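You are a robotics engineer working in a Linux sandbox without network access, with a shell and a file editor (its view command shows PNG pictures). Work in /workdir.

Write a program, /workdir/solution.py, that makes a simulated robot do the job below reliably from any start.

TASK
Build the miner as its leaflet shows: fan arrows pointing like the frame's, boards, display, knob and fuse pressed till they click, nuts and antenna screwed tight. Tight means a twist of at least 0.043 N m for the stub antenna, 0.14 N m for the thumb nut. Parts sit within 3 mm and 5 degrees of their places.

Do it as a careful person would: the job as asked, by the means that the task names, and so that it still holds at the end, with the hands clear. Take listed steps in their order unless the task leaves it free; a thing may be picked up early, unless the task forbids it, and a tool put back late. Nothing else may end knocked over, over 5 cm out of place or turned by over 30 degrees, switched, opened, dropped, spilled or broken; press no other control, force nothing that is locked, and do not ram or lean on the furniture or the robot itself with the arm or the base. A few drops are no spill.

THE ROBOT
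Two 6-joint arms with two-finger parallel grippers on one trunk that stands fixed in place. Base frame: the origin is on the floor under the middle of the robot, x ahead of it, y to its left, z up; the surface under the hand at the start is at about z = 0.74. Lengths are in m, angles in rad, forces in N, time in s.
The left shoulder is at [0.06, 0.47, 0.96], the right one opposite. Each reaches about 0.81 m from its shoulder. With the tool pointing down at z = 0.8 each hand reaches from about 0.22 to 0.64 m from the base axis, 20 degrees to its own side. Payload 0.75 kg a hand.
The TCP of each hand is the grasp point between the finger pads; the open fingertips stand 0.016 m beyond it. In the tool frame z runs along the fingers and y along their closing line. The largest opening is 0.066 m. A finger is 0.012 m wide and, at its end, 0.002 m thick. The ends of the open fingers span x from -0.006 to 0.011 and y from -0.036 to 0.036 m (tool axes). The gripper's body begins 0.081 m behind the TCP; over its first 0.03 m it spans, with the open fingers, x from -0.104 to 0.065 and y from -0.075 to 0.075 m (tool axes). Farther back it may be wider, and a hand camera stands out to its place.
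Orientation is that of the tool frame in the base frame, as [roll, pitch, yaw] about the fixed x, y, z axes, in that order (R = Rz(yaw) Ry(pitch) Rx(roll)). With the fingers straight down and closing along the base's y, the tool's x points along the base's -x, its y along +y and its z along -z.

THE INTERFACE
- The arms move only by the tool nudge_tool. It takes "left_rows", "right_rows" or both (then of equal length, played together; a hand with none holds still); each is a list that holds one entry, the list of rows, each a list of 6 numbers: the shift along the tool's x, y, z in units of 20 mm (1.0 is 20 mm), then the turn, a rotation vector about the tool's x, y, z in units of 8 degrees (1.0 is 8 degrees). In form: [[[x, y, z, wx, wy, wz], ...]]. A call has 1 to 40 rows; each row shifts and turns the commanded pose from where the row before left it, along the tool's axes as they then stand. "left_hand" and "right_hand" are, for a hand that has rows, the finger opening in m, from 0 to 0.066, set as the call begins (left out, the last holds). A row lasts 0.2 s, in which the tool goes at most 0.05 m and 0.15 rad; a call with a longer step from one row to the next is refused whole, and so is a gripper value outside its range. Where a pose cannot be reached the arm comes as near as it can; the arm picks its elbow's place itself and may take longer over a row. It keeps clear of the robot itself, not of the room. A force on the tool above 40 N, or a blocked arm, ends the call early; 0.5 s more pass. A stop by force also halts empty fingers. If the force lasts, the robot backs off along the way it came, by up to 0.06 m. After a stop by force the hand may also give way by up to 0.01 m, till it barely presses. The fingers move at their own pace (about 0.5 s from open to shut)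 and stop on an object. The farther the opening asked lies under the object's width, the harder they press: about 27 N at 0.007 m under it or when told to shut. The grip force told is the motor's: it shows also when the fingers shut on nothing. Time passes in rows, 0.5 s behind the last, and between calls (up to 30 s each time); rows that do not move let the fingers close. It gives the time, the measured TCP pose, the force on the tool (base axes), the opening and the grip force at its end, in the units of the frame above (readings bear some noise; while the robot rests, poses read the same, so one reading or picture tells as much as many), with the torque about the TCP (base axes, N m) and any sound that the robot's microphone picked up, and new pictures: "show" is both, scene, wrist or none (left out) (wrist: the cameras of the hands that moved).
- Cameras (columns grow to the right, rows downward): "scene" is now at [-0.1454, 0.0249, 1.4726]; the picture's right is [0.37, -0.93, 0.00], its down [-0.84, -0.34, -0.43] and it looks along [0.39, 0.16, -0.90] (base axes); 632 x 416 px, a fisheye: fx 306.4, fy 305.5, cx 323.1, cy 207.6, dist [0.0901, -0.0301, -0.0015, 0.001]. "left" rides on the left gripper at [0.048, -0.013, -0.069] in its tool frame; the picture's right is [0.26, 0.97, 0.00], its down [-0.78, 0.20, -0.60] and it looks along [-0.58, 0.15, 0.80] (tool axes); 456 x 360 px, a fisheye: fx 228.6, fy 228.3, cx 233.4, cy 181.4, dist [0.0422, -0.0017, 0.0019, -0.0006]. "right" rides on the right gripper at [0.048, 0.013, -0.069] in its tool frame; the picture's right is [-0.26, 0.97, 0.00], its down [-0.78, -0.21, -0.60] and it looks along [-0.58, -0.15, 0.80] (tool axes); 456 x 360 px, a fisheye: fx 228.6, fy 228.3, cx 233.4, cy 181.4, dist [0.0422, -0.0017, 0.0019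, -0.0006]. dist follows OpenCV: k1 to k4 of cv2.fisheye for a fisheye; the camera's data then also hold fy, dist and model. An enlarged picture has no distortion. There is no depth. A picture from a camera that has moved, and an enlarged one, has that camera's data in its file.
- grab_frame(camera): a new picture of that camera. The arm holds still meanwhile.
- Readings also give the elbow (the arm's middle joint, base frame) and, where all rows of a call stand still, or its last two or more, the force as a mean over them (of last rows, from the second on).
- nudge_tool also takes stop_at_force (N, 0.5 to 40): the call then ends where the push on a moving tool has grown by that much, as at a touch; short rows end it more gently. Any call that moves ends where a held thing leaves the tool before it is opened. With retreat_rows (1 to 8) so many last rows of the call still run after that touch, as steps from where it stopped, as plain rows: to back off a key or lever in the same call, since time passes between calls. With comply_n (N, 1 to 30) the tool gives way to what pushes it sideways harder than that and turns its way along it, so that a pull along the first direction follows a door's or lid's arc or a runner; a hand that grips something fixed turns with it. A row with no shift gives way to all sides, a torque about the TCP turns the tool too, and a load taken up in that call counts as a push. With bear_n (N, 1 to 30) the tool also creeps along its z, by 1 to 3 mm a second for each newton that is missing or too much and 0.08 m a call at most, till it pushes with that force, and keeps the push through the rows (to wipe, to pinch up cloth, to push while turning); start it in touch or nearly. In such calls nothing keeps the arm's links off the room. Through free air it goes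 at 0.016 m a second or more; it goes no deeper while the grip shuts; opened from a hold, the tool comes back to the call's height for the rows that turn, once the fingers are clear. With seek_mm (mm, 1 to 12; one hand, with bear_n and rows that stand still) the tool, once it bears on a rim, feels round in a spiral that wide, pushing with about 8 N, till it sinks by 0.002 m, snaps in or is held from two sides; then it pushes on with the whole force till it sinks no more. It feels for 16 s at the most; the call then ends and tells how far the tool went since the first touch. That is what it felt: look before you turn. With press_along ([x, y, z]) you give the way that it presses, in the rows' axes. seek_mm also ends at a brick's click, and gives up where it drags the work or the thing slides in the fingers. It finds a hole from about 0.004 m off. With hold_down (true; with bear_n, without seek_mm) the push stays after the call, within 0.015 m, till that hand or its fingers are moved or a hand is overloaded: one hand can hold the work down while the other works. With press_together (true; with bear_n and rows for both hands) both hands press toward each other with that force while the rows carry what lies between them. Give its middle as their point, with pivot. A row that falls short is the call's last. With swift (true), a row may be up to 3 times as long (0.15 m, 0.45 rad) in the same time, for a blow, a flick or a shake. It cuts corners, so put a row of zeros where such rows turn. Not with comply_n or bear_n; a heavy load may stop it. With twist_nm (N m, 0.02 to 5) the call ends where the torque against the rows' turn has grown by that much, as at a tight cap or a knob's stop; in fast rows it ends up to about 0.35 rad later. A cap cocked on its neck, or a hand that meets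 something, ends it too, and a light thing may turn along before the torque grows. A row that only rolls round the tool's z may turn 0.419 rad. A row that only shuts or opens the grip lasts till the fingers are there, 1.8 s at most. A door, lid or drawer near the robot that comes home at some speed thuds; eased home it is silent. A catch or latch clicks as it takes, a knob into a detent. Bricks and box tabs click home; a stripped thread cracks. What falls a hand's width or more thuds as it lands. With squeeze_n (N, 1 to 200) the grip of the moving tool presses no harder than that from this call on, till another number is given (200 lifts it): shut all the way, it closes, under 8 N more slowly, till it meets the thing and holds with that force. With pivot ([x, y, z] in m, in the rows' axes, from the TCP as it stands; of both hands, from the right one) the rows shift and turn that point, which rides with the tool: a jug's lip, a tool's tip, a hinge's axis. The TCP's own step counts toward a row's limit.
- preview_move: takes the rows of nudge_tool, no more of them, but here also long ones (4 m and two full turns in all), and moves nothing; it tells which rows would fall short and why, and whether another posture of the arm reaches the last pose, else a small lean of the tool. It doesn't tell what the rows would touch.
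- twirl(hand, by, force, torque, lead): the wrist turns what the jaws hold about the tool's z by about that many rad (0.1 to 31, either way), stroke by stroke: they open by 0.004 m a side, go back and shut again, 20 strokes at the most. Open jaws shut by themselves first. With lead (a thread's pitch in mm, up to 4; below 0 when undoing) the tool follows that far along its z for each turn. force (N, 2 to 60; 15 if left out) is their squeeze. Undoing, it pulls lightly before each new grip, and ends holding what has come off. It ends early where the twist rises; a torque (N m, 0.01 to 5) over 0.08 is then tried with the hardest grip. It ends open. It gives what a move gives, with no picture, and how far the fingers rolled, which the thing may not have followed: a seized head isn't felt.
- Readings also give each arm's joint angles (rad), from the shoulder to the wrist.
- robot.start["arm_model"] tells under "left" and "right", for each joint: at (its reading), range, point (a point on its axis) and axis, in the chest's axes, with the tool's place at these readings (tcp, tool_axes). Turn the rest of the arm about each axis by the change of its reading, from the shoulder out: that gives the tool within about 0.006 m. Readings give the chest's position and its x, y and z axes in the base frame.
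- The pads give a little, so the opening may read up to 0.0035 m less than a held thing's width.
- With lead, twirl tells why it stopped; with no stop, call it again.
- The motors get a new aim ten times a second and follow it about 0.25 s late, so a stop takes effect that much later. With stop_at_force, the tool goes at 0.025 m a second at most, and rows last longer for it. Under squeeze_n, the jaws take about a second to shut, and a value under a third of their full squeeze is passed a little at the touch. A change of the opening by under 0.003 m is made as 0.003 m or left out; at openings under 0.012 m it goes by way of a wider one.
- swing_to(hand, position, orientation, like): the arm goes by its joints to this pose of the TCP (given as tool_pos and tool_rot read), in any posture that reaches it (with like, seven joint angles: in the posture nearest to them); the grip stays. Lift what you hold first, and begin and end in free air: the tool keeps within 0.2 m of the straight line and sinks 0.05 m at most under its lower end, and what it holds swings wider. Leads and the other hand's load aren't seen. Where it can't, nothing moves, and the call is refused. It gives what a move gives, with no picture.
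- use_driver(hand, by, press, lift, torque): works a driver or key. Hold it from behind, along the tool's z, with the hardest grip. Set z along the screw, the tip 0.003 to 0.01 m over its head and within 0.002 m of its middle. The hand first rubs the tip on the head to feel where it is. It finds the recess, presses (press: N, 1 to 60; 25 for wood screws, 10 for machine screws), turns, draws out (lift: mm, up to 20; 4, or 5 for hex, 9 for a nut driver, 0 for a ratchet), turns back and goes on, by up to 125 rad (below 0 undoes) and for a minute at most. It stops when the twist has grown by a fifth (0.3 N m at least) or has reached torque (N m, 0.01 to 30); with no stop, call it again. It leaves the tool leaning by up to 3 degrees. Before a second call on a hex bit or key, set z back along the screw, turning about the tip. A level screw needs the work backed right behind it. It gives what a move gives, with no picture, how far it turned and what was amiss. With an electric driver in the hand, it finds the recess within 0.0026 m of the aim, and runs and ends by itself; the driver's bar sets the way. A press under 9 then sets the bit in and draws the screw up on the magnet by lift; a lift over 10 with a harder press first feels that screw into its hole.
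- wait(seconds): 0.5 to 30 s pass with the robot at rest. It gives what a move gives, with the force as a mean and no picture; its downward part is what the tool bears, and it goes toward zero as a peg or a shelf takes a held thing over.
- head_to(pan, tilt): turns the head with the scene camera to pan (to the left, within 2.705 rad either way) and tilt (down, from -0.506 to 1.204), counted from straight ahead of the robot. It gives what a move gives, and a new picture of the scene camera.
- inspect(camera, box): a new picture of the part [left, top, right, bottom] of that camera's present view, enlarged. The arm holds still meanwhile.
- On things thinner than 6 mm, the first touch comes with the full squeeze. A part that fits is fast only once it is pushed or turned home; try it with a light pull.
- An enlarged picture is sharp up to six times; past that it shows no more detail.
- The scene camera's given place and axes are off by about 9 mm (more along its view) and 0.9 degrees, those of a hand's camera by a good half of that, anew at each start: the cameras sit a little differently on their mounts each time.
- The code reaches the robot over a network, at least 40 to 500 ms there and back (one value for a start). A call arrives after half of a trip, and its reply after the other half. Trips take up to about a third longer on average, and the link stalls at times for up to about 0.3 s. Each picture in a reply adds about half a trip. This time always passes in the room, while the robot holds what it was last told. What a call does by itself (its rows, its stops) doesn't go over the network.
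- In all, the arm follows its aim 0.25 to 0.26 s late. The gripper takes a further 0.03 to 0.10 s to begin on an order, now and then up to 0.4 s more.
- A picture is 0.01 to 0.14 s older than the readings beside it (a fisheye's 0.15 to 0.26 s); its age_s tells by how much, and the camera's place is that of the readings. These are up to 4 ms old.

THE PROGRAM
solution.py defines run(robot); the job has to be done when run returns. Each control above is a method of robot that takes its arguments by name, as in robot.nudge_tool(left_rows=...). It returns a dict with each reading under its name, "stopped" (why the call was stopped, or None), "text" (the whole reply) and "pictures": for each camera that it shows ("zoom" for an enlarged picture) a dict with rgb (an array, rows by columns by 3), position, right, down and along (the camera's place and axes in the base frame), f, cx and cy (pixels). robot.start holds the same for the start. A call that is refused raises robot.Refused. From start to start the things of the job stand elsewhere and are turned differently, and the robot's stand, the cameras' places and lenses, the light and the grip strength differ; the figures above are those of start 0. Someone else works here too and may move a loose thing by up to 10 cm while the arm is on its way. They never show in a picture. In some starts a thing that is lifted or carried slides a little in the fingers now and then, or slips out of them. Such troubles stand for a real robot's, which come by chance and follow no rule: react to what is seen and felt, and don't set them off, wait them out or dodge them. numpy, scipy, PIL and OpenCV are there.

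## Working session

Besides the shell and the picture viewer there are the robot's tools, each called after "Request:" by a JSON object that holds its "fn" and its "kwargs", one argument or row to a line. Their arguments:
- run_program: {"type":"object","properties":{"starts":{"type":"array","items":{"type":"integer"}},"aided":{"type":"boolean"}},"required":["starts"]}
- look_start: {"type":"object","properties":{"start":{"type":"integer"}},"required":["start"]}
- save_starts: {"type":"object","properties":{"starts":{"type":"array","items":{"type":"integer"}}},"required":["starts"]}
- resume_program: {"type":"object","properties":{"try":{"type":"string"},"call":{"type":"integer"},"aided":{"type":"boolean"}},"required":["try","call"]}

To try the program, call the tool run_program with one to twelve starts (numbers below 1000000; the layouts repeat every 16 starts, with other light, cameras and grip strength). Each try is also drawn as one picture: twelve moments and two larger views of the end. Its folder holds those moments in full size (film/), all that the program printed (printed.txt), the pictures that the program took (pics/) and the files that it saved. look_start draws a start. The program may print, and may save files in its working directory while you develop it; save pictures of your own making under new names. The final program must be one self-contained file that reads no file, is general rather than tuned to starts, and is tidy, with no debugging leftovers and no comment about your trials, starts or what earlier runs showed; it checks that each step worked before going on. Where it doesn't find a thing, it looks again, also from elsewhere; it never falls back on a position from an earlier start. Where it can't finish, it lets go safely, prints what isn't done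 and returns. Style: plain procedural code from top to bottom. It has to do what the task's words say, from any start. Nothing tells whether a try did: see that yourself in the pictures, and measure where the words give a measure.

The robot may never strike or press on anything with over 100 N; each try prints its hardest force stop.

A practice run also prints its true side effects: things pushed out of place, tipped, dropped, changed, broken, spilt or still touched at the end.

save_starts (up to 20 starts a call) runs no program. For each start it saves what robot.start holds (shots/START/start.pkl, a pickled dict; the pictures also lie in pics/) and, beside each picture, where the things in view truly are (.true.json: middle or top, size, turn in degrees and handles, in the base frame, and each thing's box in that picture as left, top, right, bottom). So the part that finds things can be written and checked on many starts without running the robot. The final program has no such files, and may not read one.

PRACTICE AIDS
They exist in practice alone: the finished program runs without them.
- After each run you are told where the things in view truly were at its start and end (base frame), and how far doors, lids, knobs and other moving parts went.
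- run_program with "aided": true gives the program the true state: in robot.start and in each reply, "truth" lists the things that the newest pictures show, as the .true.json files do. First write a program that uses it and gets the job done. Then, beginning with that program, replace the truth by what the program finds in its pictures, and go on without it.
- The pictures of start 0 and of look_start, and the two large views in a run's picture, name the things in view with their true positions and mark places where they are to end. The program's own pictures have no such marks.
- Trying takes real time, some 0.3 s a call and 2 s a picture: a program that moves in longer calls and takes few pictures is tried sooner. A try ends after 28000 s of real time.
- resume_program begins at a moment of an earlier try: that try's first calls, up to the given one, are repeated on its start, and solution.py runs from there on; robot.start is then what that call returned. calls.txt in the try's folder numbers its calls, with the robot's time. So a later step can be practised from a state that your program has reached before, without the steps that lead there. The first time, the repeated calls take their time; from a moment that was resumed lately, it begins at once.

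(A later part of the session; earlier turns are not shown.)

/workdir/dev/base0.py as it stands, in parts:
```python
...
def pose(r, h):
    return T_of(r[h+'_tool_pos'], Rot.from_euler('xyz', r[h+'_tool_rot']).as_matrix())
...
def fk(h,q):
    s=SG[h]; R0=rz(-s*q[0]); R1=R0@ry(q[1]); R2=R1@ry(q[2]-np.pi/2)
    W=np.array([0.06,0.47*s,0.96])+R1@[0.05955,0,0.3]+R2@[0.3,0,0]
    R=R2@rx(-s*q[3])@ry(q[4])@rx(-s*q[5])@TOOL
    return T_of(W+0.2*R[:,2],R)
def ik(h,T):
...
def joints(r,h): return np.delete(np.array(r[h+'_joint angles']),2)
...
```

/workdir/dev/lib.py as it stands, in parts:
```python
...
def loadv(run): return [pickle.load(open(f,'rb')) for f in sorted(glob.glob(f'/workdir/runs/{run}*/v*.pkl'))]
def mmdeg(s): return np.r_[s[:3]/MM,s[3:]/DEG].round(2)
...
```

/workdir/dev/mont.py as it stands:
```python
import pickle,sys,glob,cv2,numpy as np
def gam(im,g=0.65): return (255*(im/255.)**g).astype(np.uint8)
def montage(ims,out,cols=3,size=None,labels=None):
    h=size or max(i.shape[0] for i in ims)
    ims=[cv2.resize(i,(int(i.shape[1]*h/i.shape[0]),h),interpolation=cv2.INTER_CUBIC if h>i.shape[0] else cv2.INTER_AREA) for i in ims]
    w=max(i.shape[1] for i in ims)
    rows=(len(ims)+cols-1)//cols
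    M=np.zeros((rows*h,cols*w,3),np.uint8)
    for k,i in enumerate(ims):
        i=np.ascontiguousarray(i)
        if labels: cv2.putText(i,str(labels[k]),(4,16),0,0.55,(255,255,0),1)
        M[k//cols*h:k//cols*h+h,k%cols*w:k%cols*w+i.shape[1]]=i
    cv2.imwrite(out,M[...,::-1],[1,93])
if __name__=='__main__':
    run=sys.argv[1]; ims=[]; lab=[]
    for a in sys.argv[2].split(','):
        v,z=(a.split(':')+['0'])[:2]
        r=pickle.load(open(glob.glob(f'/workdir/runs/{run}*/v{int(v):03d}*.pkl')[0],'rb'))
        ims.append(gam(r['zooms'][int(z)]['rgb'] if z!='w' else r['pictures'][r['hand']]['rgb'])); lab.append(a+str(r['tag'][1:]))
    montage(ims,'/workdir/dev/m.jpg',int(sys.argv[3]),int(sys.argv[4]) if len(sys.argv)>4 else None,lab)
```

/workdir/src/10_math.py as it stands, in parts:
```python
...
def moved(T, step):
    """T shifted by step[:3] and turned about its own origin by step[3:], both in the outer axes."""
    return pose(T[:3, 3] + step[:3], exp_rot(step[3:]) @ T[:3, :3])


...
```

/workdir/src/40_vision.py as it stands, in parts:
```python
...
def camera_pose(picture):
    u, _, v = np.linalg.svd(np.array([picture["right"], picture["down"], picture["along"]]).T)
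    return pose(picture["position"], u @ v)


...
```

View /workdir/dev/m.jpg

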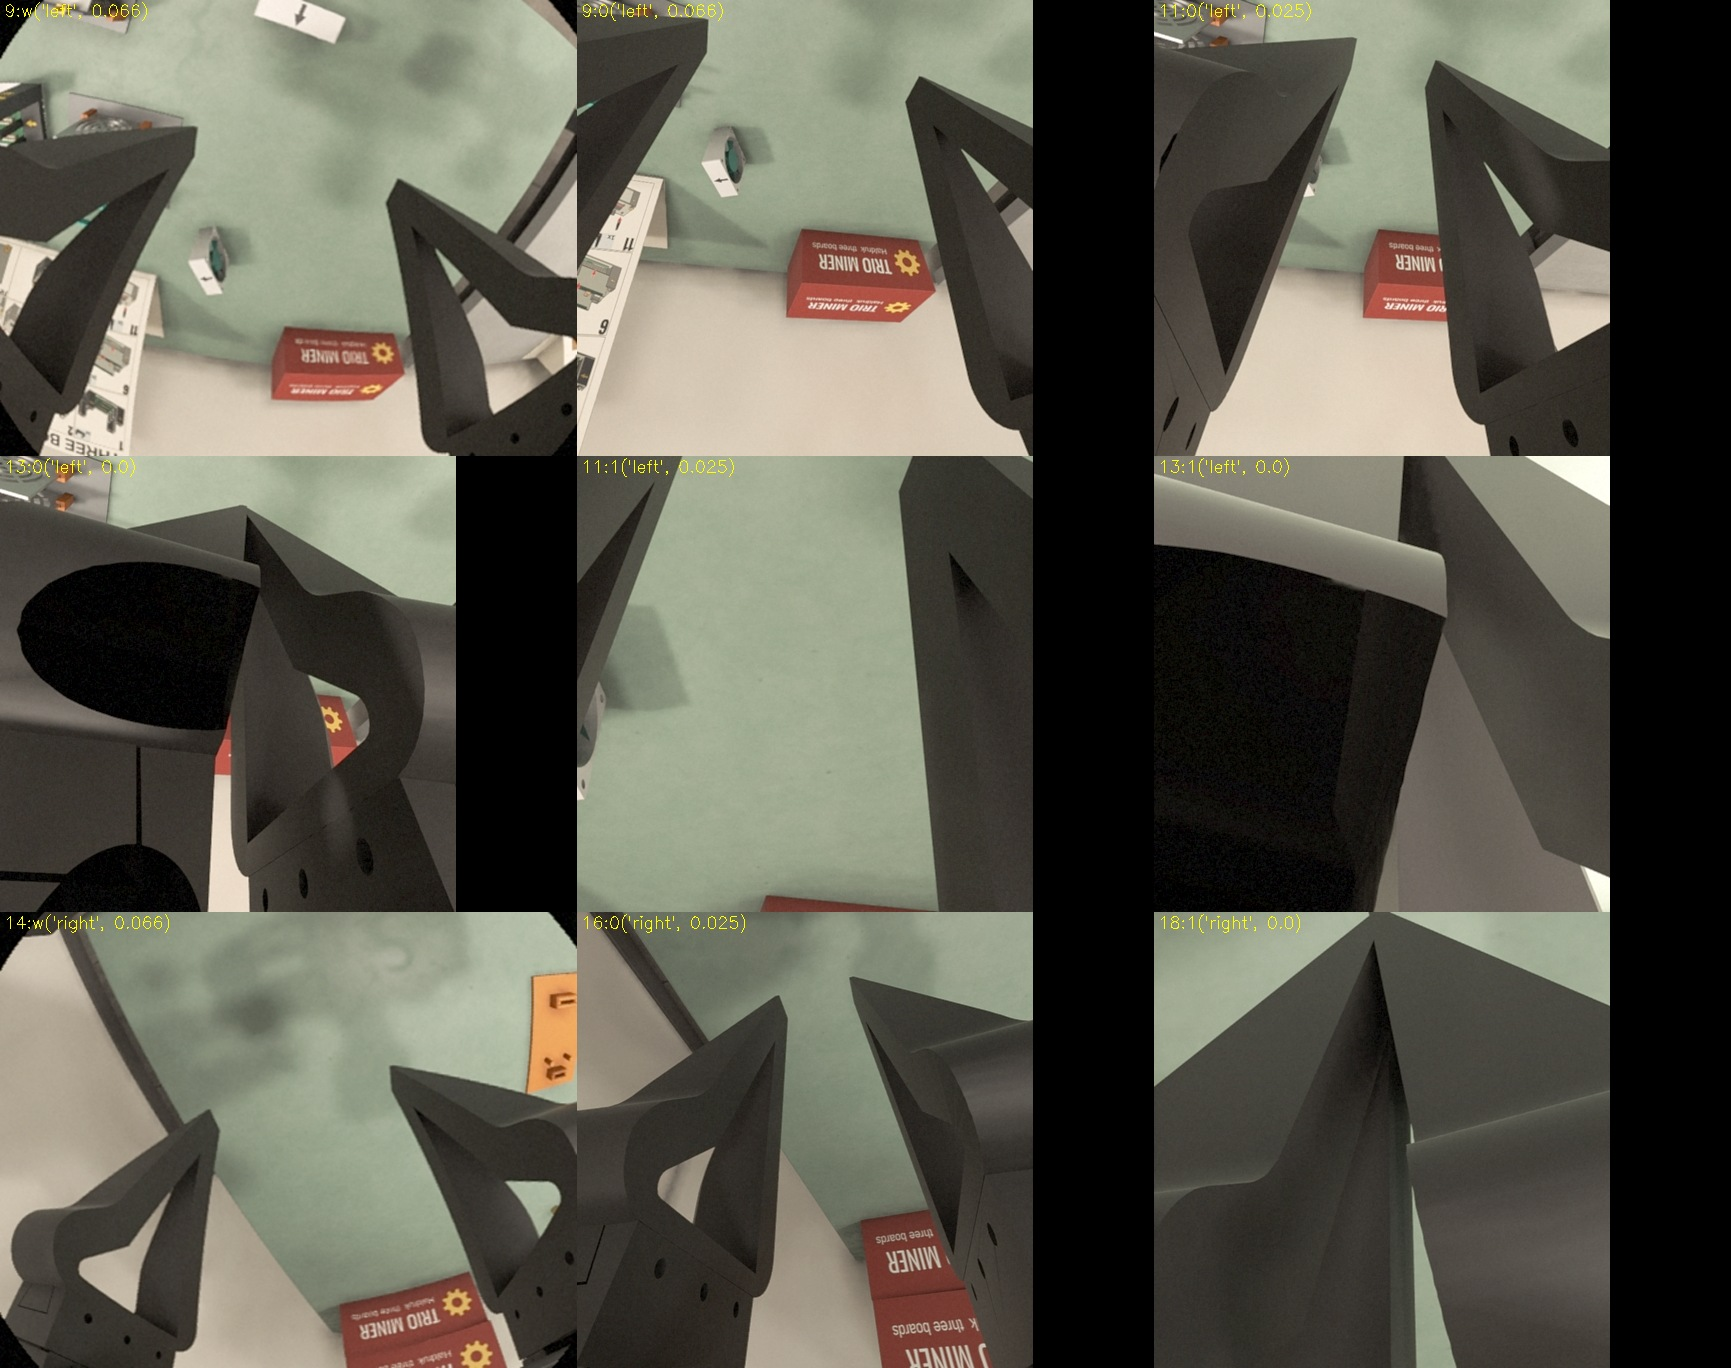

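```bash
cd /workdir && cat dev/sfm.py | head -90; cat > dev/errmodel.py <<'EOF'
import sys; sys.path.insert(0,'/workdir/dev')
from lib import *
import base0 as B
from scipy.optimize import least_squares
def data(run,h):
    V=loadv(run); T0,T,X=pickle.load(open(f'/workdir/dev/sfm{run}.pkl','rb'))
    return [(B.joints(v,h),T[k],camera_pose(v['pictures'][h]),B.pose(v,h),v['tag'],B.ik(h,v['cmd'])) for k,v in enumerate(V) if v['hand']==h]
for run,h in (('008','left'),('009','right')):
    D=data(run,h)
    C=[inv(d[3])@d[2] for d in D]; Cm=pose(np.mean([c[:3,3] for c in C],0),Rotation.from_matrix([c[:3,:3] for c in C]).mean().as_matrix())
    print(h,'cam in tool',Cm, np.std([mmdeg(gap(Cm,c)) for c in C],0))
    print('fk-read',np.mean([mmdeg(gap(d[3],B.fk(h,d[0]))) for d in D],0),np.std([mmdeg(gap(d[3],B.fk(h,d[0]))) for d in D],0))
    print('fk-cam',np.mean([mmdeg(gap(d[2],B.fk(h,d[0])@Cm)) for d in D],0),np.std([mmdeg(gap(d[2],B.fk(h,d[0])@Cm)) for d in D],0))
    # joints that explain each measured pose
    def res(x,show=False):
        W=moved(np.eye(4),x[:6]); M=Cm@moved(np.eye(4),x[6:12]); out=[]
        for q,T,Tr,*_ in D:
            g=gap(W@B.fk(h,q+x[12:18])@M,T); out.append(np.r_[g[:3]/MM,g[3:]/DEG*4])
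        return np.array(out) if show else np.r_[np.ravel(out),x[6:9]/0.005,x[9:12]/0.01,x[12:]/0.05]
    s=least_squares(res,np.zeros(18),loss='soft_l1'); print(mmdeg(s.x[:6]),mmdeg(s.x[6:12]),s.x[12:]/DEG); R=res(s.x,True); print(R.std(0)/[1,1,1,4,4,4])
    W=moved(np.eye(4),s.x[:6]); M=Cm@moved(np.eye(4),s.x[6:12])
    for q,T,Tr,_,tag,qc in D:
        qt=B.ik(h,inv(W)@T@inv(M))
        if qt is not None: print(tag[0][:4],(q/DEG).round(0),((qt-q)/DEG).round(2),((qc-q)/DEG).round(2))
EOF
python3 dev/errmodel.py
```

```text
import pickle,glob,sys,cv2,numpy as np
from scipy.optimize import least_squares
import scipy.sparse as sp, scipy.sparse.linalg as spl
exec(open('/workdir/dev/base0.py').read())
def camT(p):
    R=np.array([p['right'],p['down'],p['along']]).T; u,_,v=np.linalg.svd(R)
    return T_of(p['position'],u@v)
def rays(p,uv):
    if 'dist' in p:
        x=(uv[:,0]-p['cx'])/p['f']; y=(uv[:,1]-p['cy'])/p['fy']; td=np.hypot(x,y)+1e-12; th=td.copy(); k=p['dist']
        for _ in range(8): th=td/(1+k[0]*th**2+k[1]*th**4+k[2]*th**6+k[3]*th**8)
        return np.c_[np.sin(th)*x/td,np.sin(th)*y/td,np.cos(th)]
    d=np.c_[(uv[:,0]-p['cx'])/p['f'],(uv[:,1]-p['cy'])/p['f'],np.ones(len(uv))]
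    return d/np.linalg.norm(d,axis=1,keepdims=True)
def sfm(V):
    sift=cv2.SIFT_create(contrastThreshold=0.008,enable_precise_upscale=True)
    F=[]
    for r in V:
        R=[];D=[];S=[]
        for p in r['zooms']+[r['pictures'][r['hand']]]:
            g=cv2.cvtColor(p['rgb'],cv2.COLOR_RGB2GRAY); g=(255*(g/255.)**0.7).astype(np.uint8)
            k,d=sift.detectAndCompute(cv2.GaussianBlur(g,(0,0),0.7),None)
            if d is None: continue
            o=np.argsort([-a.response for a in k])[:900]
            uv=np.array([k[i].pt for i in o])+0.0; R.append(rays(p,uv)); D.append(d[o]); S.append(np.array([(0.5+0.08*k[i].size)/p['f'] for i in o]))
        d=np.vstack(D); d=np.sqrt(d/d.sum(1,keepdims=True)).astype(np.float32)
        F.append((np.vstack(R),d,np.concatenate(S)))
    T0=[camT(r['pictures'][r['hand']]) for r in V]
    M=[]
    for i in range(len(V)):
        for j in range(i):
            if np.linalg.norm(T0[i][:3,3]-T0[j][:3,3])>0.3: continue
            s=F[i][1]@F[j][1].T; b=s.argmax(1); a=np.arange(len(b)); ok=(s.argmax(0)[b]==a)&(s[a,b]>0.9); a=a[ok];b=b[ok]
            u=F[i][0][a];v=F[j][0][b]; ok=(np.linalg.norm(u-v,axis=1)>0.01)&(u[:,2]>0.5)&(v[:,2]>0.5)
            U=u@T0[i][:3,:3].T; W_=v@T0[j][:3,:3].T; w=T0[j][:3,3]-T0[i][:3,3]
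            uv=(U*W_).sum(1); den=1-uv**2+1e-12; s=(U@w-uv*(W_@w))/den; t=(uv*(U@w)-W_@w)/den
            P=T0[i][:3,3]+s[:,None]*U; Q=T0[j][:3,3]+t[:,None]*W_
            ok&=(np.linalg.norm(P-Q,axis=1)<0.03)&(P[:,2]>0.69)&(P[:,2]<0.86)
            a=a[ok];b=b[ok];u=u[ok];v=v[ok]
            if len(a)<15: continue
            E,m=cv2.findEssentialMat(u[:,:2]/u[:,2:],v[:,:2]/v[:,2:],np.eye(3),cv2.RANSAC,0.999,0.003)
            if m is None or m.sum()<15: continue
            m=m.ravel()>0
            M.append((i,j,a[m],b[m]))
    T=[t.copy() for t in T0]
    for gate in (0.06,0.03,0.012,0.005,0.003,0.002):
        obs=[];X=[]
        for i,j,a,b in M:
            u=F[i][0][a]@T[i][:3,:3].T; v=F[j][0][b]@T[j][:3,:3].T; w=T[j][:3,3]-T[i][:3,3]
            uv=(u*v).sum(1); den=1-uv**2+1e-12; s=(u@w-uv*(v@w))/den; t=(uv*(u@w)-v@w)/den
            P=T[i][:3,3]+s[:,None]*u; Q=T[j][:3,3]+t[:,None]*v
            e=np.linalg.norm(P-Q,axis=1)/(np.abs(s)+np.abs(t))
            ok=(e<gate)&(s>0.1)&(t>0.1)&(P[:,2]>0.70)&(P[:,2]<0.86)&(den>0.01)&(s<0.45)&(t<.45)
            if ok.sum()<8: continue
            for k in np.where(ok)[0]:
                obs+= [(i,len(X),*F[i][0][a[k]],F[i][2][a[k]]),(j,len(X),*F[j][0][b[k]],F[j][2][b[k]])]; X.append((P[k]+Q[k])/2)
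        obs=np.array(obs);X=np.array(X); ci=obs[:,0].astype(int); pi=obs[:,1].astype(int); d=obs[:,2:5]; sg=obs[:,5]
        e1=np.cross(d,[0,1,0]); e1/=np.linalg.norm(e1,axis=1,keepdims=True); E=np.stack([e1,np.cross(d,e1)],1)
        n=len(V)
        for it in range(10):
            Rs=np.array([t[:3,:3] for t in T]); ps=np.array([t[:3,3] for t in T])
            w=X[pi]-ps[ci]; L=np.linalg.norm(w,axis=1); Ew=np.einsum('nij,nkj->nki',Rs[ci],E)
            res=np.einsum('nki,ni->nk',Ew,w)/L[:,None]/sg[:,None]
            sc=max(1.0,np.median(np.abs(res))*2); W=1/np.sqrt(1+(res**2).sum(1)/sc**2)/sg/L
            JX=Ew*W[:,None,None]; JC=np.concatenate([-JX,np.cross(JX,w[:,None,:])],2); rr=res*(W*sg*L)[:,None]
            Hx=np.zeros((len(X),3,3)); np.add.at(Hx,pi,np.einsum('nki,nkj->nij',JX,JX)); Hx+=np.eye(3)*1e4; Hi=np.linalg.inv(Hx)
            gx=np.zeros((len(X),3)); np.add.at(gx,pi,np.einsum('nki,nk->ni',JX,rr))
            B=np.einsum('nki,nkj->nij',JC,JX); H=np.zeros((n,n,6,6)); g=np.zeros((n,6))
            np.add.at(H,(ci,ci),np.einsum('nki,nkj->nij',JC,JC)); np.add.at(g,ci,np.einsum('nki,nk->ni',JC,rr)-np.einsum('nij,nj->ni',B@Hi[pi],gx[pi]))
            for a in (0,1):
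                for b in (0,1): np.add.at(H,(ci[a::2],ci[b::2]),-B[a::2]@Hi@B[b::2].transpose(0,2,1))
            Pw=np.diag([1/0.006**2]*3+[1/0.05**2]*3)
            for c in range(n):
                H[c,c]+=Pw; g[c]+=Pw@np.r_[ps[c]-T0[c][:3,3],Rot.from_matrix(Rs[c]@T0[c][:3,:3].T).as_rotvec()]
            dx=-np.linalg.solve(H.transpose(0,2,1,3).reshape(6*n,6*n),g.ravel()).reshape(n,6)
            t=gx.copy(); np.add.at(t,pi,np.einsum('nij,ni->nj',B,dx[ci])); X-=np.einsum('nij,nj->ni',Hi,t)
            for c in range(n): T[c]=T_of(ps[c]+dx[c,:3],Rot.from_rotvec(dx[c,3:]).as_matrix()@Rs[c])
        print(gate,len(X),np.median(np.abs(res)),np.bincount(ci,minlength=n).min())
    return T0,T,X
if __name__=='__main__':
    fs=sorted(glob.glob(f'/workdir/runs/{sys.argv[1]}*/v*.pkl')); V=[pickle.load(open(f,'rb')) for f in fs]
    T0,T,X=sfm(V)
    pickle.dump((T0,T,X),open(f'/workdir/dev/sfm{sys.argv[1]}.pkl','wb'))
    for k in range(0,len(V),2):
        r=V[k];P=pose(r,r['hand']); print(k,r['tag'],err(P,T[k]@np.linalg.inv(T0[k])@P))
    print(np.histogram(X[:,2],np.arange(0.72,0.85,0.005))[0])
left cam in tool [[ 0.2553 -0.7758 -0.577   0.0478]
 [ 0.9669  0.2048  0.1524 -0.0127]
 [-0.0001 -0.5968  0.8024 -0.0698]
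 [ 0.      0.      0.      1.    ]] [0.2845 0.2782 0.1734 0.054  0.0573 0.0353]
fk-read [-0.0139  0.0157 -0.3167  0.0171  0.0098 -0.04  ] [0.3007 0.2869 0.2885 0.0745 0.0679 0.0527]
fk-cam [ 0.2382 -0.1827 -0.3145 -0.011   0.06   -0.0367] [0.2689 0.2607 0.2884 0.059  0.0679 0.0494]
[-56.99   0.35  16.04  -0.19   2.93  -0.74] [-0.66  5.62  7.94 -0.13  0.27  0.11] [ 0.     -0.4632 -0.352  -3.037  -0.8209  1.8561]
[2.4957 2.8409 2.3073 0.4779 1.0313 0.4087]
fram [  52.   25.   84.  -14.   63. -122.] [-0.01 -0.53 -0.06 -2.95 -0.98  1.7 ] [ 0.11 -0.06 -0.14  0.53 -0.27 -0.72]
fram [  33.   37.   66.   16.   82. -105.] [ 0.06 -0.46 -0.19 -3.18 -0.86  1.94] [-0.18 -0.16  0.13  0.55 -0.51  0.22]
fram [ 54.  36.  66. -16.  82. -79.] [ 0.02 -0.58 -0.01 -2.99 -0.99  1.87] [-0.02 -1.23  0.26  0.55 -0.3   0.23]
fram [ 36.  21.  93.  16.  58. -62.] [-0.   -0.31 -0.65 -3.15 -0.43  1.89] [-0.21 -1.37  0.91  0.48 -0.47 -0.09]
fram [ 51.  49.  41. -10. 102. -40.] [ 0.02 -0.95  0.81 -3.02 -1.46  2.01] [ 0.14 -0.51  0.61  0.32 -0.48  0.38]
fram [ 47.  15. 103.  -1.  46.   2.] [-0.24 -0.31 -0.65 -2.63 -0.54  1.31] [-0.17 -1.11  0.5   0.26 -0.19  0.53]
fram [ 42.  50.  40.  10. 102.  42.] [-0.12 -0.91  0.79 -3.06 -1.32  1.79] [-0.33 -0.32  0.29  0.53 -0.24  0.35]
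fram [ 57.  23.  91. -17.  59.  65.] [-0.26 -0.56 -0.28 -2.62 -0.86  1.45] [ 0.06 -1.21  0.37  0.46 -0.15  0.31]
fram [38. 36. 64. 15. 82. 81.] [-0.07 -0.5   0.08 -3.03 -0.96  1.84] [-0.02 -0.07  0.01  0.34 -0.19  0.4 ]
fram [ 59.  40.  61. -17.  84. 106.] [-0.16 -0.72  0.2  -2.85 -1.17  1.77] [ 0.07 -0.28 -0.1   0.44 -0.18  0.11]
fram [ 40.  27.  82.  12.  63. 125.] [-0.16 -0.55  0.04 -2.94 -0.97  1.67] [-0.24 -1.46  1.06  0.58 -0.57  0.26]
towe [  38.   34.   77.   10.   84. -144.] [-0.03 -0.34 -0.41 -3.12 -0.69  1.66] [-0.32 -0.15  0.08  0.3  -0.04 -0.35]
towe [  51.   16.  106.  -16.   50. -120.] [ 0.03 -0.52 -0.48 -2.82 -0.76  1.45] [ 0.07 -0.97  0.65  0.48 -0.41  0.17]
towe [ 35.  17. 105.  17.  50. -66.] [-0.06 -0.18 -1.05 -3.06  0.02  1.84] [-0.03 -0.35  0.09  0.73 -0.56  0.18]
towe [ 49.  33.  78. -10.  81. -39.] [ 0.06 -0.33 -0.5  -2.95 -0.75  1.79] [ 0.19  0.21 -0.34  0.43 -0.18  0.26]
towe [37. 34. 77.  9. 82. 34.] [-0.09 -0.38 -0.32 -3.09 -0.85  1.92] [-0.1  -0.28  0.46  0.33 -0.45  0.57]
towe [ 50.  16. 107. -18.  48.  60.] [-0.16 -0.39 -0.73 -2.53 -0.49  1.41] [ 0.29 -0.7   0.21  0.07 -0.04  0.59]
towe [ 35.  16. 107.  16.  50. 115.] [-0.14 -0.46 -0.51 -2.87 -0.55  1.74] [-0.04 -0.53  0.2   0.39 -0.32  0.58]
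towe [ 49.  32.  79. -11.  82. 142.] [-0.02 -0.56 -0.08 -3.06 -0.95  1.93] [ 0.03  0.08 -0.09  0.31 -0.17  0.41]
rack [  21.   38.   67.    6.   91. -160.] [ 0.22 -1.68  1.45 -3.43 -1.9   2.54] [-0.22 -0.09  0.29 -0.04 -0.15 -0.26]
rack [  33.    6.  118.  -17.   41. -135.] [-0.14 -0.24 -0.64 -2.28 -0.9   1.14] [ 0.2  -0.65  0.5   0.19 -0.15  0.04]
rack [  13.   23.   93.   17.   71. -114.] [ 0.47 -0.19 -0.81 -3.62 -0.45  2.63] [-0.21  0.17  0.07  0.19 -0.44  0.2 ]
rack [ 39.  21.  96. -21.  68. -72.] [ 0.2  -0.17 -0.82 -2.96 -0.59  1.76] [ 0.44 -1.15  0.77  0.1  -0.08  0.49]
rack [ 17.   7. 117.  16.  45. -55.] [-0.37  0.02 -1.44 -2.92  0.36  1.4 ] [-0.24 -0.86  1.    0.37 -0.73  0.4 ]
rack [ 32.  35.  72.  -9.  91. -27.] [ 0.13 -0.23 -0.59 -3.08 -0.64  2.01] [ 0.11  0.08 -0.09  0.05  0.05  0.54]
rack [22. 36. 69.  7. 94. 20.] [ 0.2  -0.09 -0.88 -3.24 -0.33  2.26] [-0.22 -0.21  0.5   0.01 -0.54  0.53]
rack [ 34.   6. 118. -14.  43.  43.] [ 0.07 -0.27 -0.98 -2.7  -0.3   1.51] [ 0.34 -0.9   1.06 -0.06 -0.93  0.53]
rack [14. 23. 92. 20. 73. 65.] [-0.27 -0.97  0.39 -2.85 -1.4   1.54] [-0.12 -0.05  0.35  0.06 -0.79  0.52]
rack [ 40.  22.  95. -18.  68. 107.] [ 0.2  -0.44 -0.3  -3.19 -0.96  2.06] [ 0.34 -1.07  0.77 -0.15 -0.24  0.74]
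rack [ 17.   8. 115.  20.  44. 123.] [-0.08 -0.47 -0.23 -2.74 -0.95  1.48] [-0.17 -0.65  0.68 -0.02 -0.23  0.54]
rack [ 32.  36.  70.  -8.  89. 153.] [ 0.7  -1.77  1.06 -3.74 -1.17  3.94] [ 0.23  0.29 -0.44 -0.07  0.07  0.69]
hash [  37.   11.  109.   10.   74. -147.] [-0.9   0.26 -1.44 -3.16 -0.13  0.45] [ 0.39 -0.5   0.56  0.55 -0.18 -0.15]
hash [  29.   -5.  130.   20.   57. -103.] [-0.88 -1.38  0.32 -2.38 -0.86  0.49] [-0.02 -0.32  0.64  0.46 -0.06  0.44]
hash [ 67. -12. 136. -25.  50. -97.] [-0.62 -1.4   0.2  -2.9  -1.32  0.35] [ 0.49 -0.36  0.35  0.91  0.03 -0.03]
hash [ 66.   5. 117. -18.  71. -47.] [ 0.36 -2.38  1.38 -3.3  -1.71  1.62] [-0.06  0.35 -0.57  0.81  0.05 -0.01]
hash [ 45. -22. 145.   6.  40. -20.] [ 1.1  -1.85  1.87 -4.46 -3.68  3.86] [ 0.27 -0.21  0.54  0.36 -0.36  0.85]
hash [ 52.  13. 105.  -3.  82.  -7.] [-0.52 -0.45 -0.46 -2.94 -0.97  1.35] [ 0.41  0.47 -0.58  0.45  0.12  0.44]
hash [ 38.  10. 110.  12.  77.  33.] [-0.22 -0.17 -1.05 -3.15 -0.1   1.82] [ 0.05 -0.75  0.83  0.56 -0.48  0.66]
hash [ 31.  -5. 129.  23.  58.  77.] [ 2.07 -1.21 -0.76 -3.   -0.95  3.5 ] [ 0.03 -0.46  0.59  0.41 -0.12  0.39]
hash [ 69. -12. 136. -21.  51.  82.] [ 2.67 -0.31  0.75 -5.98 -1.52  7.57] [ 0.75  0.01  0.24  0.47 -0.07  0.63]
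hash [ 66.   6. 116. -16.  69. 133.] [ 0.39  0.33 -0.59 -3.74 -1.23  3.51] [ 0.07  0.47 -0.57  0.96  0.11  0.16]
hash [ 45. -20. 143.   8.  38. 158.] [-0.49 -0.56 -0.27 -2.3  -1.32  0.85] [ 0.11 -0.19  0.74  0.67 -0.46  0.38]
fan [  17.  -35.  164.  -12.   27. -130.] [ 0.13 -1.    0.71 -3.26 -3.29  2.37] [ -1.41  -1.03   2.04  -2.31  -0.16 -22.15]
fan [ -26.  -10.  148.   35.   53. -120.] [-0.79 -1.05  0.17 -1.66 -0.89 -0.65] [ 10.3    0.33  -5.2  -14.44  -0.28   1.3 ]
fan [ 22.  -2. 133. -10.  62. -43.] [-0.64 -0.39 -0.28 -1.96 -2.12  0.52] [ 12.59   1.33   3.92 -13.31  -0.36   2.05]
fan [ -8.  11. 122.  15.  74.   1.] [ 0.59 -1.2  -0.07 -2.93 -1.32  1.92] [ 12.58   0.1   -1.76 -13.36   0.1    2.58]
fan [  8. -30. 158.   5.  34.  25.] [ 3.5  -2.94  1.17 -7.2  -2.57  8.86] [  4.39  -0.03   1.34 -11.22  -0.17  -8.25]
fan [-33.  -5. 148.  42.  57.  47.] [ 0.16 -4.24  3.15  3.72 -1.88 -3.34] [ 10.28  -0.14  -6.51 -13.98  -0.14   2.07]
fan [ 16.  -6. 136.  -4.  57. 128.] [ 1.11  1.02 -1.96 -3.44  0.51  3.89] [ 12.1    0.56   2.89 -13.77  -0.31   1.77]
right cam in tool [[-0.2566 -0.7756 -0.5767  0.0478]
 [ 0.9665 -0.2058 -0.1532  0.0127]
 [ 0.0001 -0.5967  0.8025 -0.0688]
 [ 0.      0.      0.      1.    ]] [0.5618 0.5242 0.1896 0.0531 0.0561 0.0301]
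fk-read [-0.0498  0.0487 -0.2902  0.0048  0.0179  0.0484] [0.2658 0.3034 0.3139 0.0637 0.0666 0.0641]
fk-cam [ 0.69    0.1318 -0.1846 -0.0237  0.0648  0.0513] [0.276  0.286  0.3613 0.0544 0.0586 0.0566]
[11.54 -2.9  -7.01  0.14 -0.83  0.67] [-3.02  0.98  0.51 -0.01  0.23  0.31] [-0.      0.341  -0.4168  0.215   0.9522  1.7815]
[5.8293 3.7205 3.4272 1.4158 1.9825 0.5831]
deck [  45.   30.   83.  -12.   57. -129.] [-0.02  0.68 -0.35  0.96  0.68  1.49] [ 0.29  0.32 -0.5  -0.49  0.18 -0.27]
deck [ 28.  39.  68.  18.  74. -98.] [0.31 0.57 0.32 0.64 0.4  2.07] [ 0.08  0.17 -0.18 -0.51 -0.18  0.79]
deck [ 47.  44.  57. -14.  84. -71.] [-0.05 -0.27  1.35  0.66 -0.67  2.29] [ 0.11  0.11  0.23 -0.1  -0.3   0.59]
deck [ 35.  24.  96.  10.  45. -32.] [ 0.25  0.48  0.46  0.97 -0.08  1.6 ] [-0.15 -0.86  0.37 -0.46 -0.2   0.54]
deck [ 35.  61.  25.   9. 106.  36.] [ 0.61 -1.52  3.93 -0.21 -1.7   2.43] [ 0.3  -0.74  1.51 -0.35 -0.85  0.41]
deck [ 48.  28.  90. -16.  52.  56.] [ 0.39  0.31  0.43 -0.29 -0.23  2.85] [ 0.33 -0.75 -0.06 -0.41  0.28  0.59]
deck [32. 39. 66. 16. 75. 87.] [ 0.69  0.82 -0.41 -0.27  0.87  2.79] [ 0.06  0.42 -0.52 -0.43  0.01  0.64]
deck [ 50.  49.  51. -16.  87. 111.] [ 0.39  0.09  0.7  -0.25  0.05  2.92] [ 0.03  0.3  -0.12 -0.13 -0.11  0.49]
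deck [ 36.  29.  86.   8.  52. 152.] [ 0.27  0.85 -0.49  0.51  1.11  2.  ] [-0.09 -0.87  0.02 -0.5   0.19  0.73]
ctrl [  42.   41.   78.   12.   74. -142.] [-0.21  0.93 -1.42  0.15  1.72  1.89] [ 0.28  0.6  -0.24 -0.1  -0.35 -0.23]
ctrl [  56.   27.  105.  -19.   41. -110.] [-0.75  0.25 -0.49  1.11  0.51  0.51] [ 0.12 -0.48  0.52 -0.14 -0.67  0.15]
ctrl [ 40.  28. 103.  23.  45. -84.] [-0.47  0.62 -0.43  1.2   1.12  0.69] [-0.15  0.81 -0.38  0.05 -0.31  0.19]
ctrl [ 55.  39.  81. -12.  69. -47.] [-0.48 -0.18  0.29  0.33 -0.02  1.38] [ 0.27  0.93 -0.5  -0.19 -0.01  0.18]
ctrl [47. 45. 71.  3. 79.  9.] [ 0.13  0.13 -0.15 -0.25  0.45  2.18] [-0.29  0.52  0.04  0.15 -0.47  0.24]
ctrl [ 50.  23. 112.  -8.  29.  21.] [-0.16  0.28 -0.2   0.77  0.22  1.3 ] [ 0.16 -0.22  0.21 -0.6  -0.53  0.59]
ctrl [39. 34. 92. 17. 59. 66.] [ 0.01  1.05 -1.49 -0.12  1.88  2.23] [-0.22  0.91 -0.59 -0.39 -0.06  0.29]
ctrl [ 57.  33.  95. -20.  56. 105.] [ 0.19  0.51 -0.65 -0.69  0.86  2.55] [ 0.22 -0.51  0.46 -0.38 -0.34  0.42]
ctrl [ 45.  24. 112.  13.  32. 142.] [-0.51  0.79 -1.22  1.04  1.88  0.76] [-0.37 -0.45  0.49  0.12 -0.35 -0.04]
ctrl [ 52.  43.  74.  -6.  79. 162.] [-0.1   0.89 -1.4  -0.32  1.52  2.02] [ 0.32  0.71 -0.3  -0.22 -0.01  0.09]
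fuse [  51.   31.  100.   15.   60. -138.] [-0.35 -0.62  0.41  0.82  0.49 -0.02] [-0.21 -0.39  0.5   0.14 -0.14 -0.22]
fuse [ 68.  19. 118. -23.  40. -94.] [-0.96  0.55 -0.63 -0.19  0.7   1.3 ] [ 0.28 -0.42  0.48  0.56 -0.36 -0.28]
fuse [ 52.  19. 123.  23.  27. -58.] [-0.98  0.42 -0.35  1.29  1.08 -0.43] [-0.16  0.05  0.34  0.78 -0.21 -0.76]
fuse [ 63.  31.  94.  -7.  68. -24.] [-0.64 -0.13  0.24 -0.42 -0.07  1.4 ] [ 0.2   1.09 -0.55  0.06 -0.16  0.09]
fuse [ 50.  29. 100.  13.  62.  42.] [-0.54  0.64 -1.46 -0.18  1.86  1.65] [-0.12 -0.1  -0.1  -0.04 -0.13  0.32]
fuse [ 67.  21. 119. -27.  36.  88.] [-0.97 -0.86  0.48  1.84 -0.51 -0.06] [ 0.24 -0.01  0.31  0.03 -0.42  0.25]
fuse [ 52.  15. 125.  19.  30. 126.] [-1.82  1.1  -1.69  2.29  2.61 -1.26] [-0.21 -0.05  0.37  0.32 -0.19 -0.39]
fuse [ 63.  32.  97.  -9.  66. 158.] [-0.82  0.89 -1.65 -0.27  1.69  1.53] [ 0.08  0.87 -0.47  0.34 -0.02 -0.22]
hold [  26.   26.  101.    8.   68. -158.] [ 0.61 -0.17  1.47  0.79 -2.31  2.55] [-0.21  0.84  0.11 -0.48 -0.01 -0.22]
hold [  39.    8.  132.  -19.   30. -125.] [ 0.25  1.46 -1.78  0.9   1.2   1.56] [ 0.17  0.13  0.19 -0.73 -0.2   0.84]
hold [ 24.   7. 134.  24.  27. -57.] [ 2.12  1.03 -1.75 -2.91  1.21  6.6 ] [-0.4   0.36 -0.07 -0.89 -0.13  0.63]
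hold [ 36.  25. 103.  -6.  65. -20.] [ 0.6   0.92 -1.24  0.12  0.88  2.61] [ 0.09  1.06 -0.76 -0.37  0.2   0.15]
hold [ 20.  17. 118.  20.  50.  66.] [ 1.07  1.34 -1.58  0.01  1.13  3.21] [-0.4  -0.16  0.24 -0.74 -0.41  0.81]
hold [ 45.  17. 117. -21.  52. 118.] [ 0.06  0.36 -1.3   1.39  1.9  -0.65] [ 0.31  1.06 -0.49 -0.57 -0.13  0.52]
nut [  12.   36.   89.    5.   72. -170.] [-0.55 -0.47  0.87  0.37  0.36 -0.08] [-0.13  0.79 -0.68 -0.87  0.11  0.19]
nut [  16.   16.  122.   -7.   28. -158.] [-0.37 -0.79  0.59  0.94  0.82 -0.7 ] [ 0.34 -0.31  0.11 -2.14 -0.29  1.96]
nut [   4.   26.  109.   25.   47. -104.] [-0.08 -0.01  0.64  0.45  0.6  -0.16] [-0.26  0.81 -0.88 -1.4   0.    1.37]
nut [ 23.  28. 100. -15.  59. -59.] [ 0.55 -1.2   1.45 -0.62  1.22  2.71] [ 0.36  0.72 -0.59 -1.24  0.17  0.96]
nut [11. 36. 86.  4. 73.  9.] [-2.7   1.53 -2.98  4.56  3.96 -2.87] [-0.1   0.53 -0.5  -1.   -0.15  0.83]
nut [ 15.  19. 122.  -9.  24.  23.] [ 0.67  1.72 -2.82  1.16  2.45  2.86] [ 0.15 -0.23  0.04 -2.22 -0.37  1.9 ]
nut [  3.  23. 109.  22.  49.  78.] [-0.03 -0.01 -0.26 -0.43  1.14  1.12] [-0.01  0.5  -0.7  -1.5   0.06  1.41]
nut [ 22.  29. 102. -17.  56. 123.] [-0.15  0.11 -0.63  0.79  1.53 -0.28] [ 0.17  0.67 -0.51 -1.43  0.19  1.12]
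disp [  15.   60.   41.    2.   84. -165.] [ 1.46 -2.66  7.66 -3.8  -6.26  3.75] [-0.17 -0.12  0.38 -0.69 -0.61 -0.3 ]
disp [  17.   41.   79.   -5.   47. -160.] [  1.93  -4.08  10.21  -9.15 -11.04  10.72] [ 0.49 -1.04  0.36 -1.16 -0.27  0.9 ]
disp [  14.   57.   47.    6.   78. -108.] [ 0.25 -1.73  2.97 -2.17 -1.53  2.02] [-0.01  0.43 -0.66 -0.87 -0.03  0.73]
disp [ 22.  52.  57. -15.  70. -93.] [ 1.25 -1.77  3.86 -3.42 -1.91  4.55] [ 0.43 -0.91 -0.27 -1.16  0.26  0.89]
disp [  6.  42.  80.  29.  48. -72.] [-1.17  3.71 -7.85  0.16 10.93  4.21] [-0.1  -1.1   0.05 -0.93 -0.67  0.38]
disp [ 14.  53.  55.   5.  69. -48.] [-0.69  1.39 -2.15  2.82  2.69  0.1 ] [ 0.39  0.41 -0.6  -0.84 -0.23  0.47]
disp [16. 53. 57. -0. 66. 14.] [-0.75 -1.85  3.45  1.96 -2.19 -1.  ] [-1.19 -1.22  0.2  -1.15  0.08  1.74]
disp [ 18.  36.  91. -14.  31.  29.] [-0.55  1.45 -4.55  5.64  6.69 -1.93] [ 0.34 -0.95  0.35 -1.85 -0.36  1.66]
disp [ 9. 63. 35. 15. 89. 66.] [-0.32  1.65 -1.67  0.48  2.21  1.25] [-0.68 -0.03 -0.11 -1.1  -0.69  0.96]
disp [16. 55. 53. -4. 71. 77.] [-0.77  0.51 -0.23  1.08  1.06  0.34] [ 0.28 -1.26  0.29 -1.35 -0.05  0.97]
disp [ 26.  52.  61. -25.  69.  95.] [-0.92  0.68 -1.73  1.69  2.28  0.01] [ 0.26 -0.9  -0.17 -1.31  0.2   0.94]
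disp [ 10.  44.  73.  15.  55. 122.] [ 1.8  -3.36  6.08 -4.63 -5.69  3.92] [-0.08 -1.11  0.01 -0.74 -0.05  0.85]
disp [ 16.  57.  47.  -2.  80. 136.] [  2.12  -7.36  14.49  -6.27 -11.24   6.48] [ 0.33  0.39 -0.63 -1.1   0.13  0.73]
ant [ 16.  41.  77.  31.  45. -63.] [-1.29  0.82 -0.97  3.14  3.35  0.13] [ 0.06 -1.03  0.28 -0.79 -0.61  0.05]
ant [ 32.  38.  83. -25.  37.  49.] [ 0.09 -0.64  0.4   2.05  2.2  -0.04] [ 0.38 -0.83  0.02 -0.93 -0.33  0.87]
```

```bash
cd /workdir
python3 -c "
import pickle,numpy as np
t=pickle.load(open('dev/truth.pkl','rb'))
d=lambda c:'%3d/%3d'%(1000*np.hypot(c[0]-.06,c[1]-.47),1000*np.hypot(c[0]-.06,c[1]+.47))
for k in range(16):
    f=[x for x in t[k] if x['name']=='miner frame'][0]
    print(k,f['centre'][:2],f['yaw'],d(f['centre']),'|',' '.join(x['name'].split()[-1][:3]+':'+d(x['centre']) for x in t[k] if x['name'] in('case fan','copper bus bar','top deck','thumb nut','control board')), '| L', ' '.join(x['name'].split()[-1][:1]+d(x['centre'])[:3] for x in t[k] if x['name'] in('fan guard','side panel','hash board')))
"
python3 - <<'EOF'
import cv2,numpy as np
ims=[]
for k in range(16):
    im=cv2.imread(f'/workdir/dev/top{k}.png')
    for s in (1,-1): cv2.circle(im,(int(650-470*s),int(800-60)),580,(255,255,0),2)
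    im=cv2.resize(im[40:620,40:1260],None,fx=0.5,fy=0.5,interpolation=cv2.INTER_AREA); cv2.putText(im,str(k),(5,25),0,0.9,(0,255,255),2); ims.append(im)
ims+= [ims[0]*0]*2
cv2.imwrite('/workdir/dev/m.jpg',np.vstack([np.hstack(ims[i:i+3]) for i in range(0,18,3)]))
EOF
```

```text
0 [0.415, 0.1] -90.0 512/671 | fan:498/1005 fan:220/937 bar:651/647 bar:618/693 dec:727/531 nut:934/409 nut:787/606 boa:672/451 | L g387 g413 p439 p465 b267 b294 b323
1 [0.464, -0.045] -47.0 654/586 | fan:352/697 fan:278/896 bar:928/408 bar:1034/240 dec:745/311 nut:789/556 boa:979/555 nut:1021/402 | L g480 g505 p530 p556 b432 b461 b490
2 [0.406, -0.043] -93.0 618/549 | fan:431/923 fan:578/889 bar:616/436 bar:1016/249 dec:943/492 nut:777/402 nut:637/641 boa:784/371 | L g429 g445 p463 p482 b365 b375 b388
3 [0.426, 0.094] 28.0 524/672 | fan:380/1082 fan:504/1033 bar:957/366 bar:822/585 dec:897/327 nut:655/621 boa:709/507 | L g417 g440 p463 p487 b216 b244 b273
4 [0.545, 0.097] -88.0 611/746 | fan:344/1000 fan:503/1059 bar:516/712 bar:599/527 dec:760/589 nut:986/582 nut:438/630 boa:842/444 | L g477 g505 p532 p560 b310 b344 b379
5 [0.491, -0.066] -83.0 687/590 | fan:293/857 fan:666/911 bar:1071/674 bar:777/677 dec:817/489 nut:707/725 nut:1034/595 boa:916/199 | L g507 g531 p555 p580 b368 b403 b437
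6 [0.421, 0.119] 52.0 503/690 | fan:310/1059 fan:239/873 bar:453/587 bar:850/529 dec:676/481 nut:871/349 boa:917/520 nut:923/455 | L g372 g399 p425 p452 b284 b308 b333
7 [0.509, 0.061] -78.0 607/695 | fan:260/926 fan:347/1036 bar:574/602 bar:960/345 dec:788/504 nut:980/478 nut:460/654 boa:526/598 | L g417 g444 p472 p500 b326 b347 b370
8 [0.415, 0.0] -90.0 589/589 | fan:340/867 fan:621/1030 bar:594/475 bar:757/399 dec:967/667 nut:578/714 nut:925/491 boa:668/634 | L g454 g477 p500 p524 b366 b387 b409
9 [0.426, 0.095] 21.0 524/673 | fan:512/1070 fan:383/1012 bar:740/417 bar:599/533 dec:638/534 nut:926/358 nut:917/651 boa:901/593 | L g377 g404 p431 p459 b255 b267 b284
10 [0.418, 0.038] -157.0 561/621 | fan:360/935 fan:457/1045 bar:711/623 bar:874/223 dec:830/413 nut:673/514 boa:975/240 nut:603/759 | L g434 g460 p487 p513 b310 b341 b372
11 [0.415, -0.05] -90.0 629/549 | fan:355/850 fan:643/948 bar:838/392 bar:661/381 dec:696/627 nut:803/579 nut:595/458 boa:929/474 | L g498 g525 p553 p579 b370 b381 b395
12 [0.533, 0.154] 178.0 568/783 | fan:307/1005 fan:418/963 bar:667/690 bar:819/449 dec:664/593 nut:526/663 boa:815/582 nut:908/406 | L g465 g491 p517 p543 b390 b415 b442
13 [0.434, -0.042] 58.0 634/568 | fan:342/972 fan:448/972 bar:764/374 bar:862/428 dec:1081/416 nut:702/740 nut:975/457 boa:782/281 | L g450 g477 p505 p533 b373 b405 b437
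14 [0.415, -0.1] -90.0 671/512 | fan:384/825 fan:498/905 bar:572/469 bar:747/600 dec:1104/378 nut:770/366 boa:1001/542 nut:916/370 | L g522 g541 p561 p581 b413 b414 b419
15 [0.332, -0.088] -114.0 620/468 | fan:490/877 fan:296/804 bar:1032/559 bar:999/387 dec:847/477 nut:721/544 nut:1088/364 boa:1112/423 | L g524 g538 p553 p570 b406 b414 b425
```

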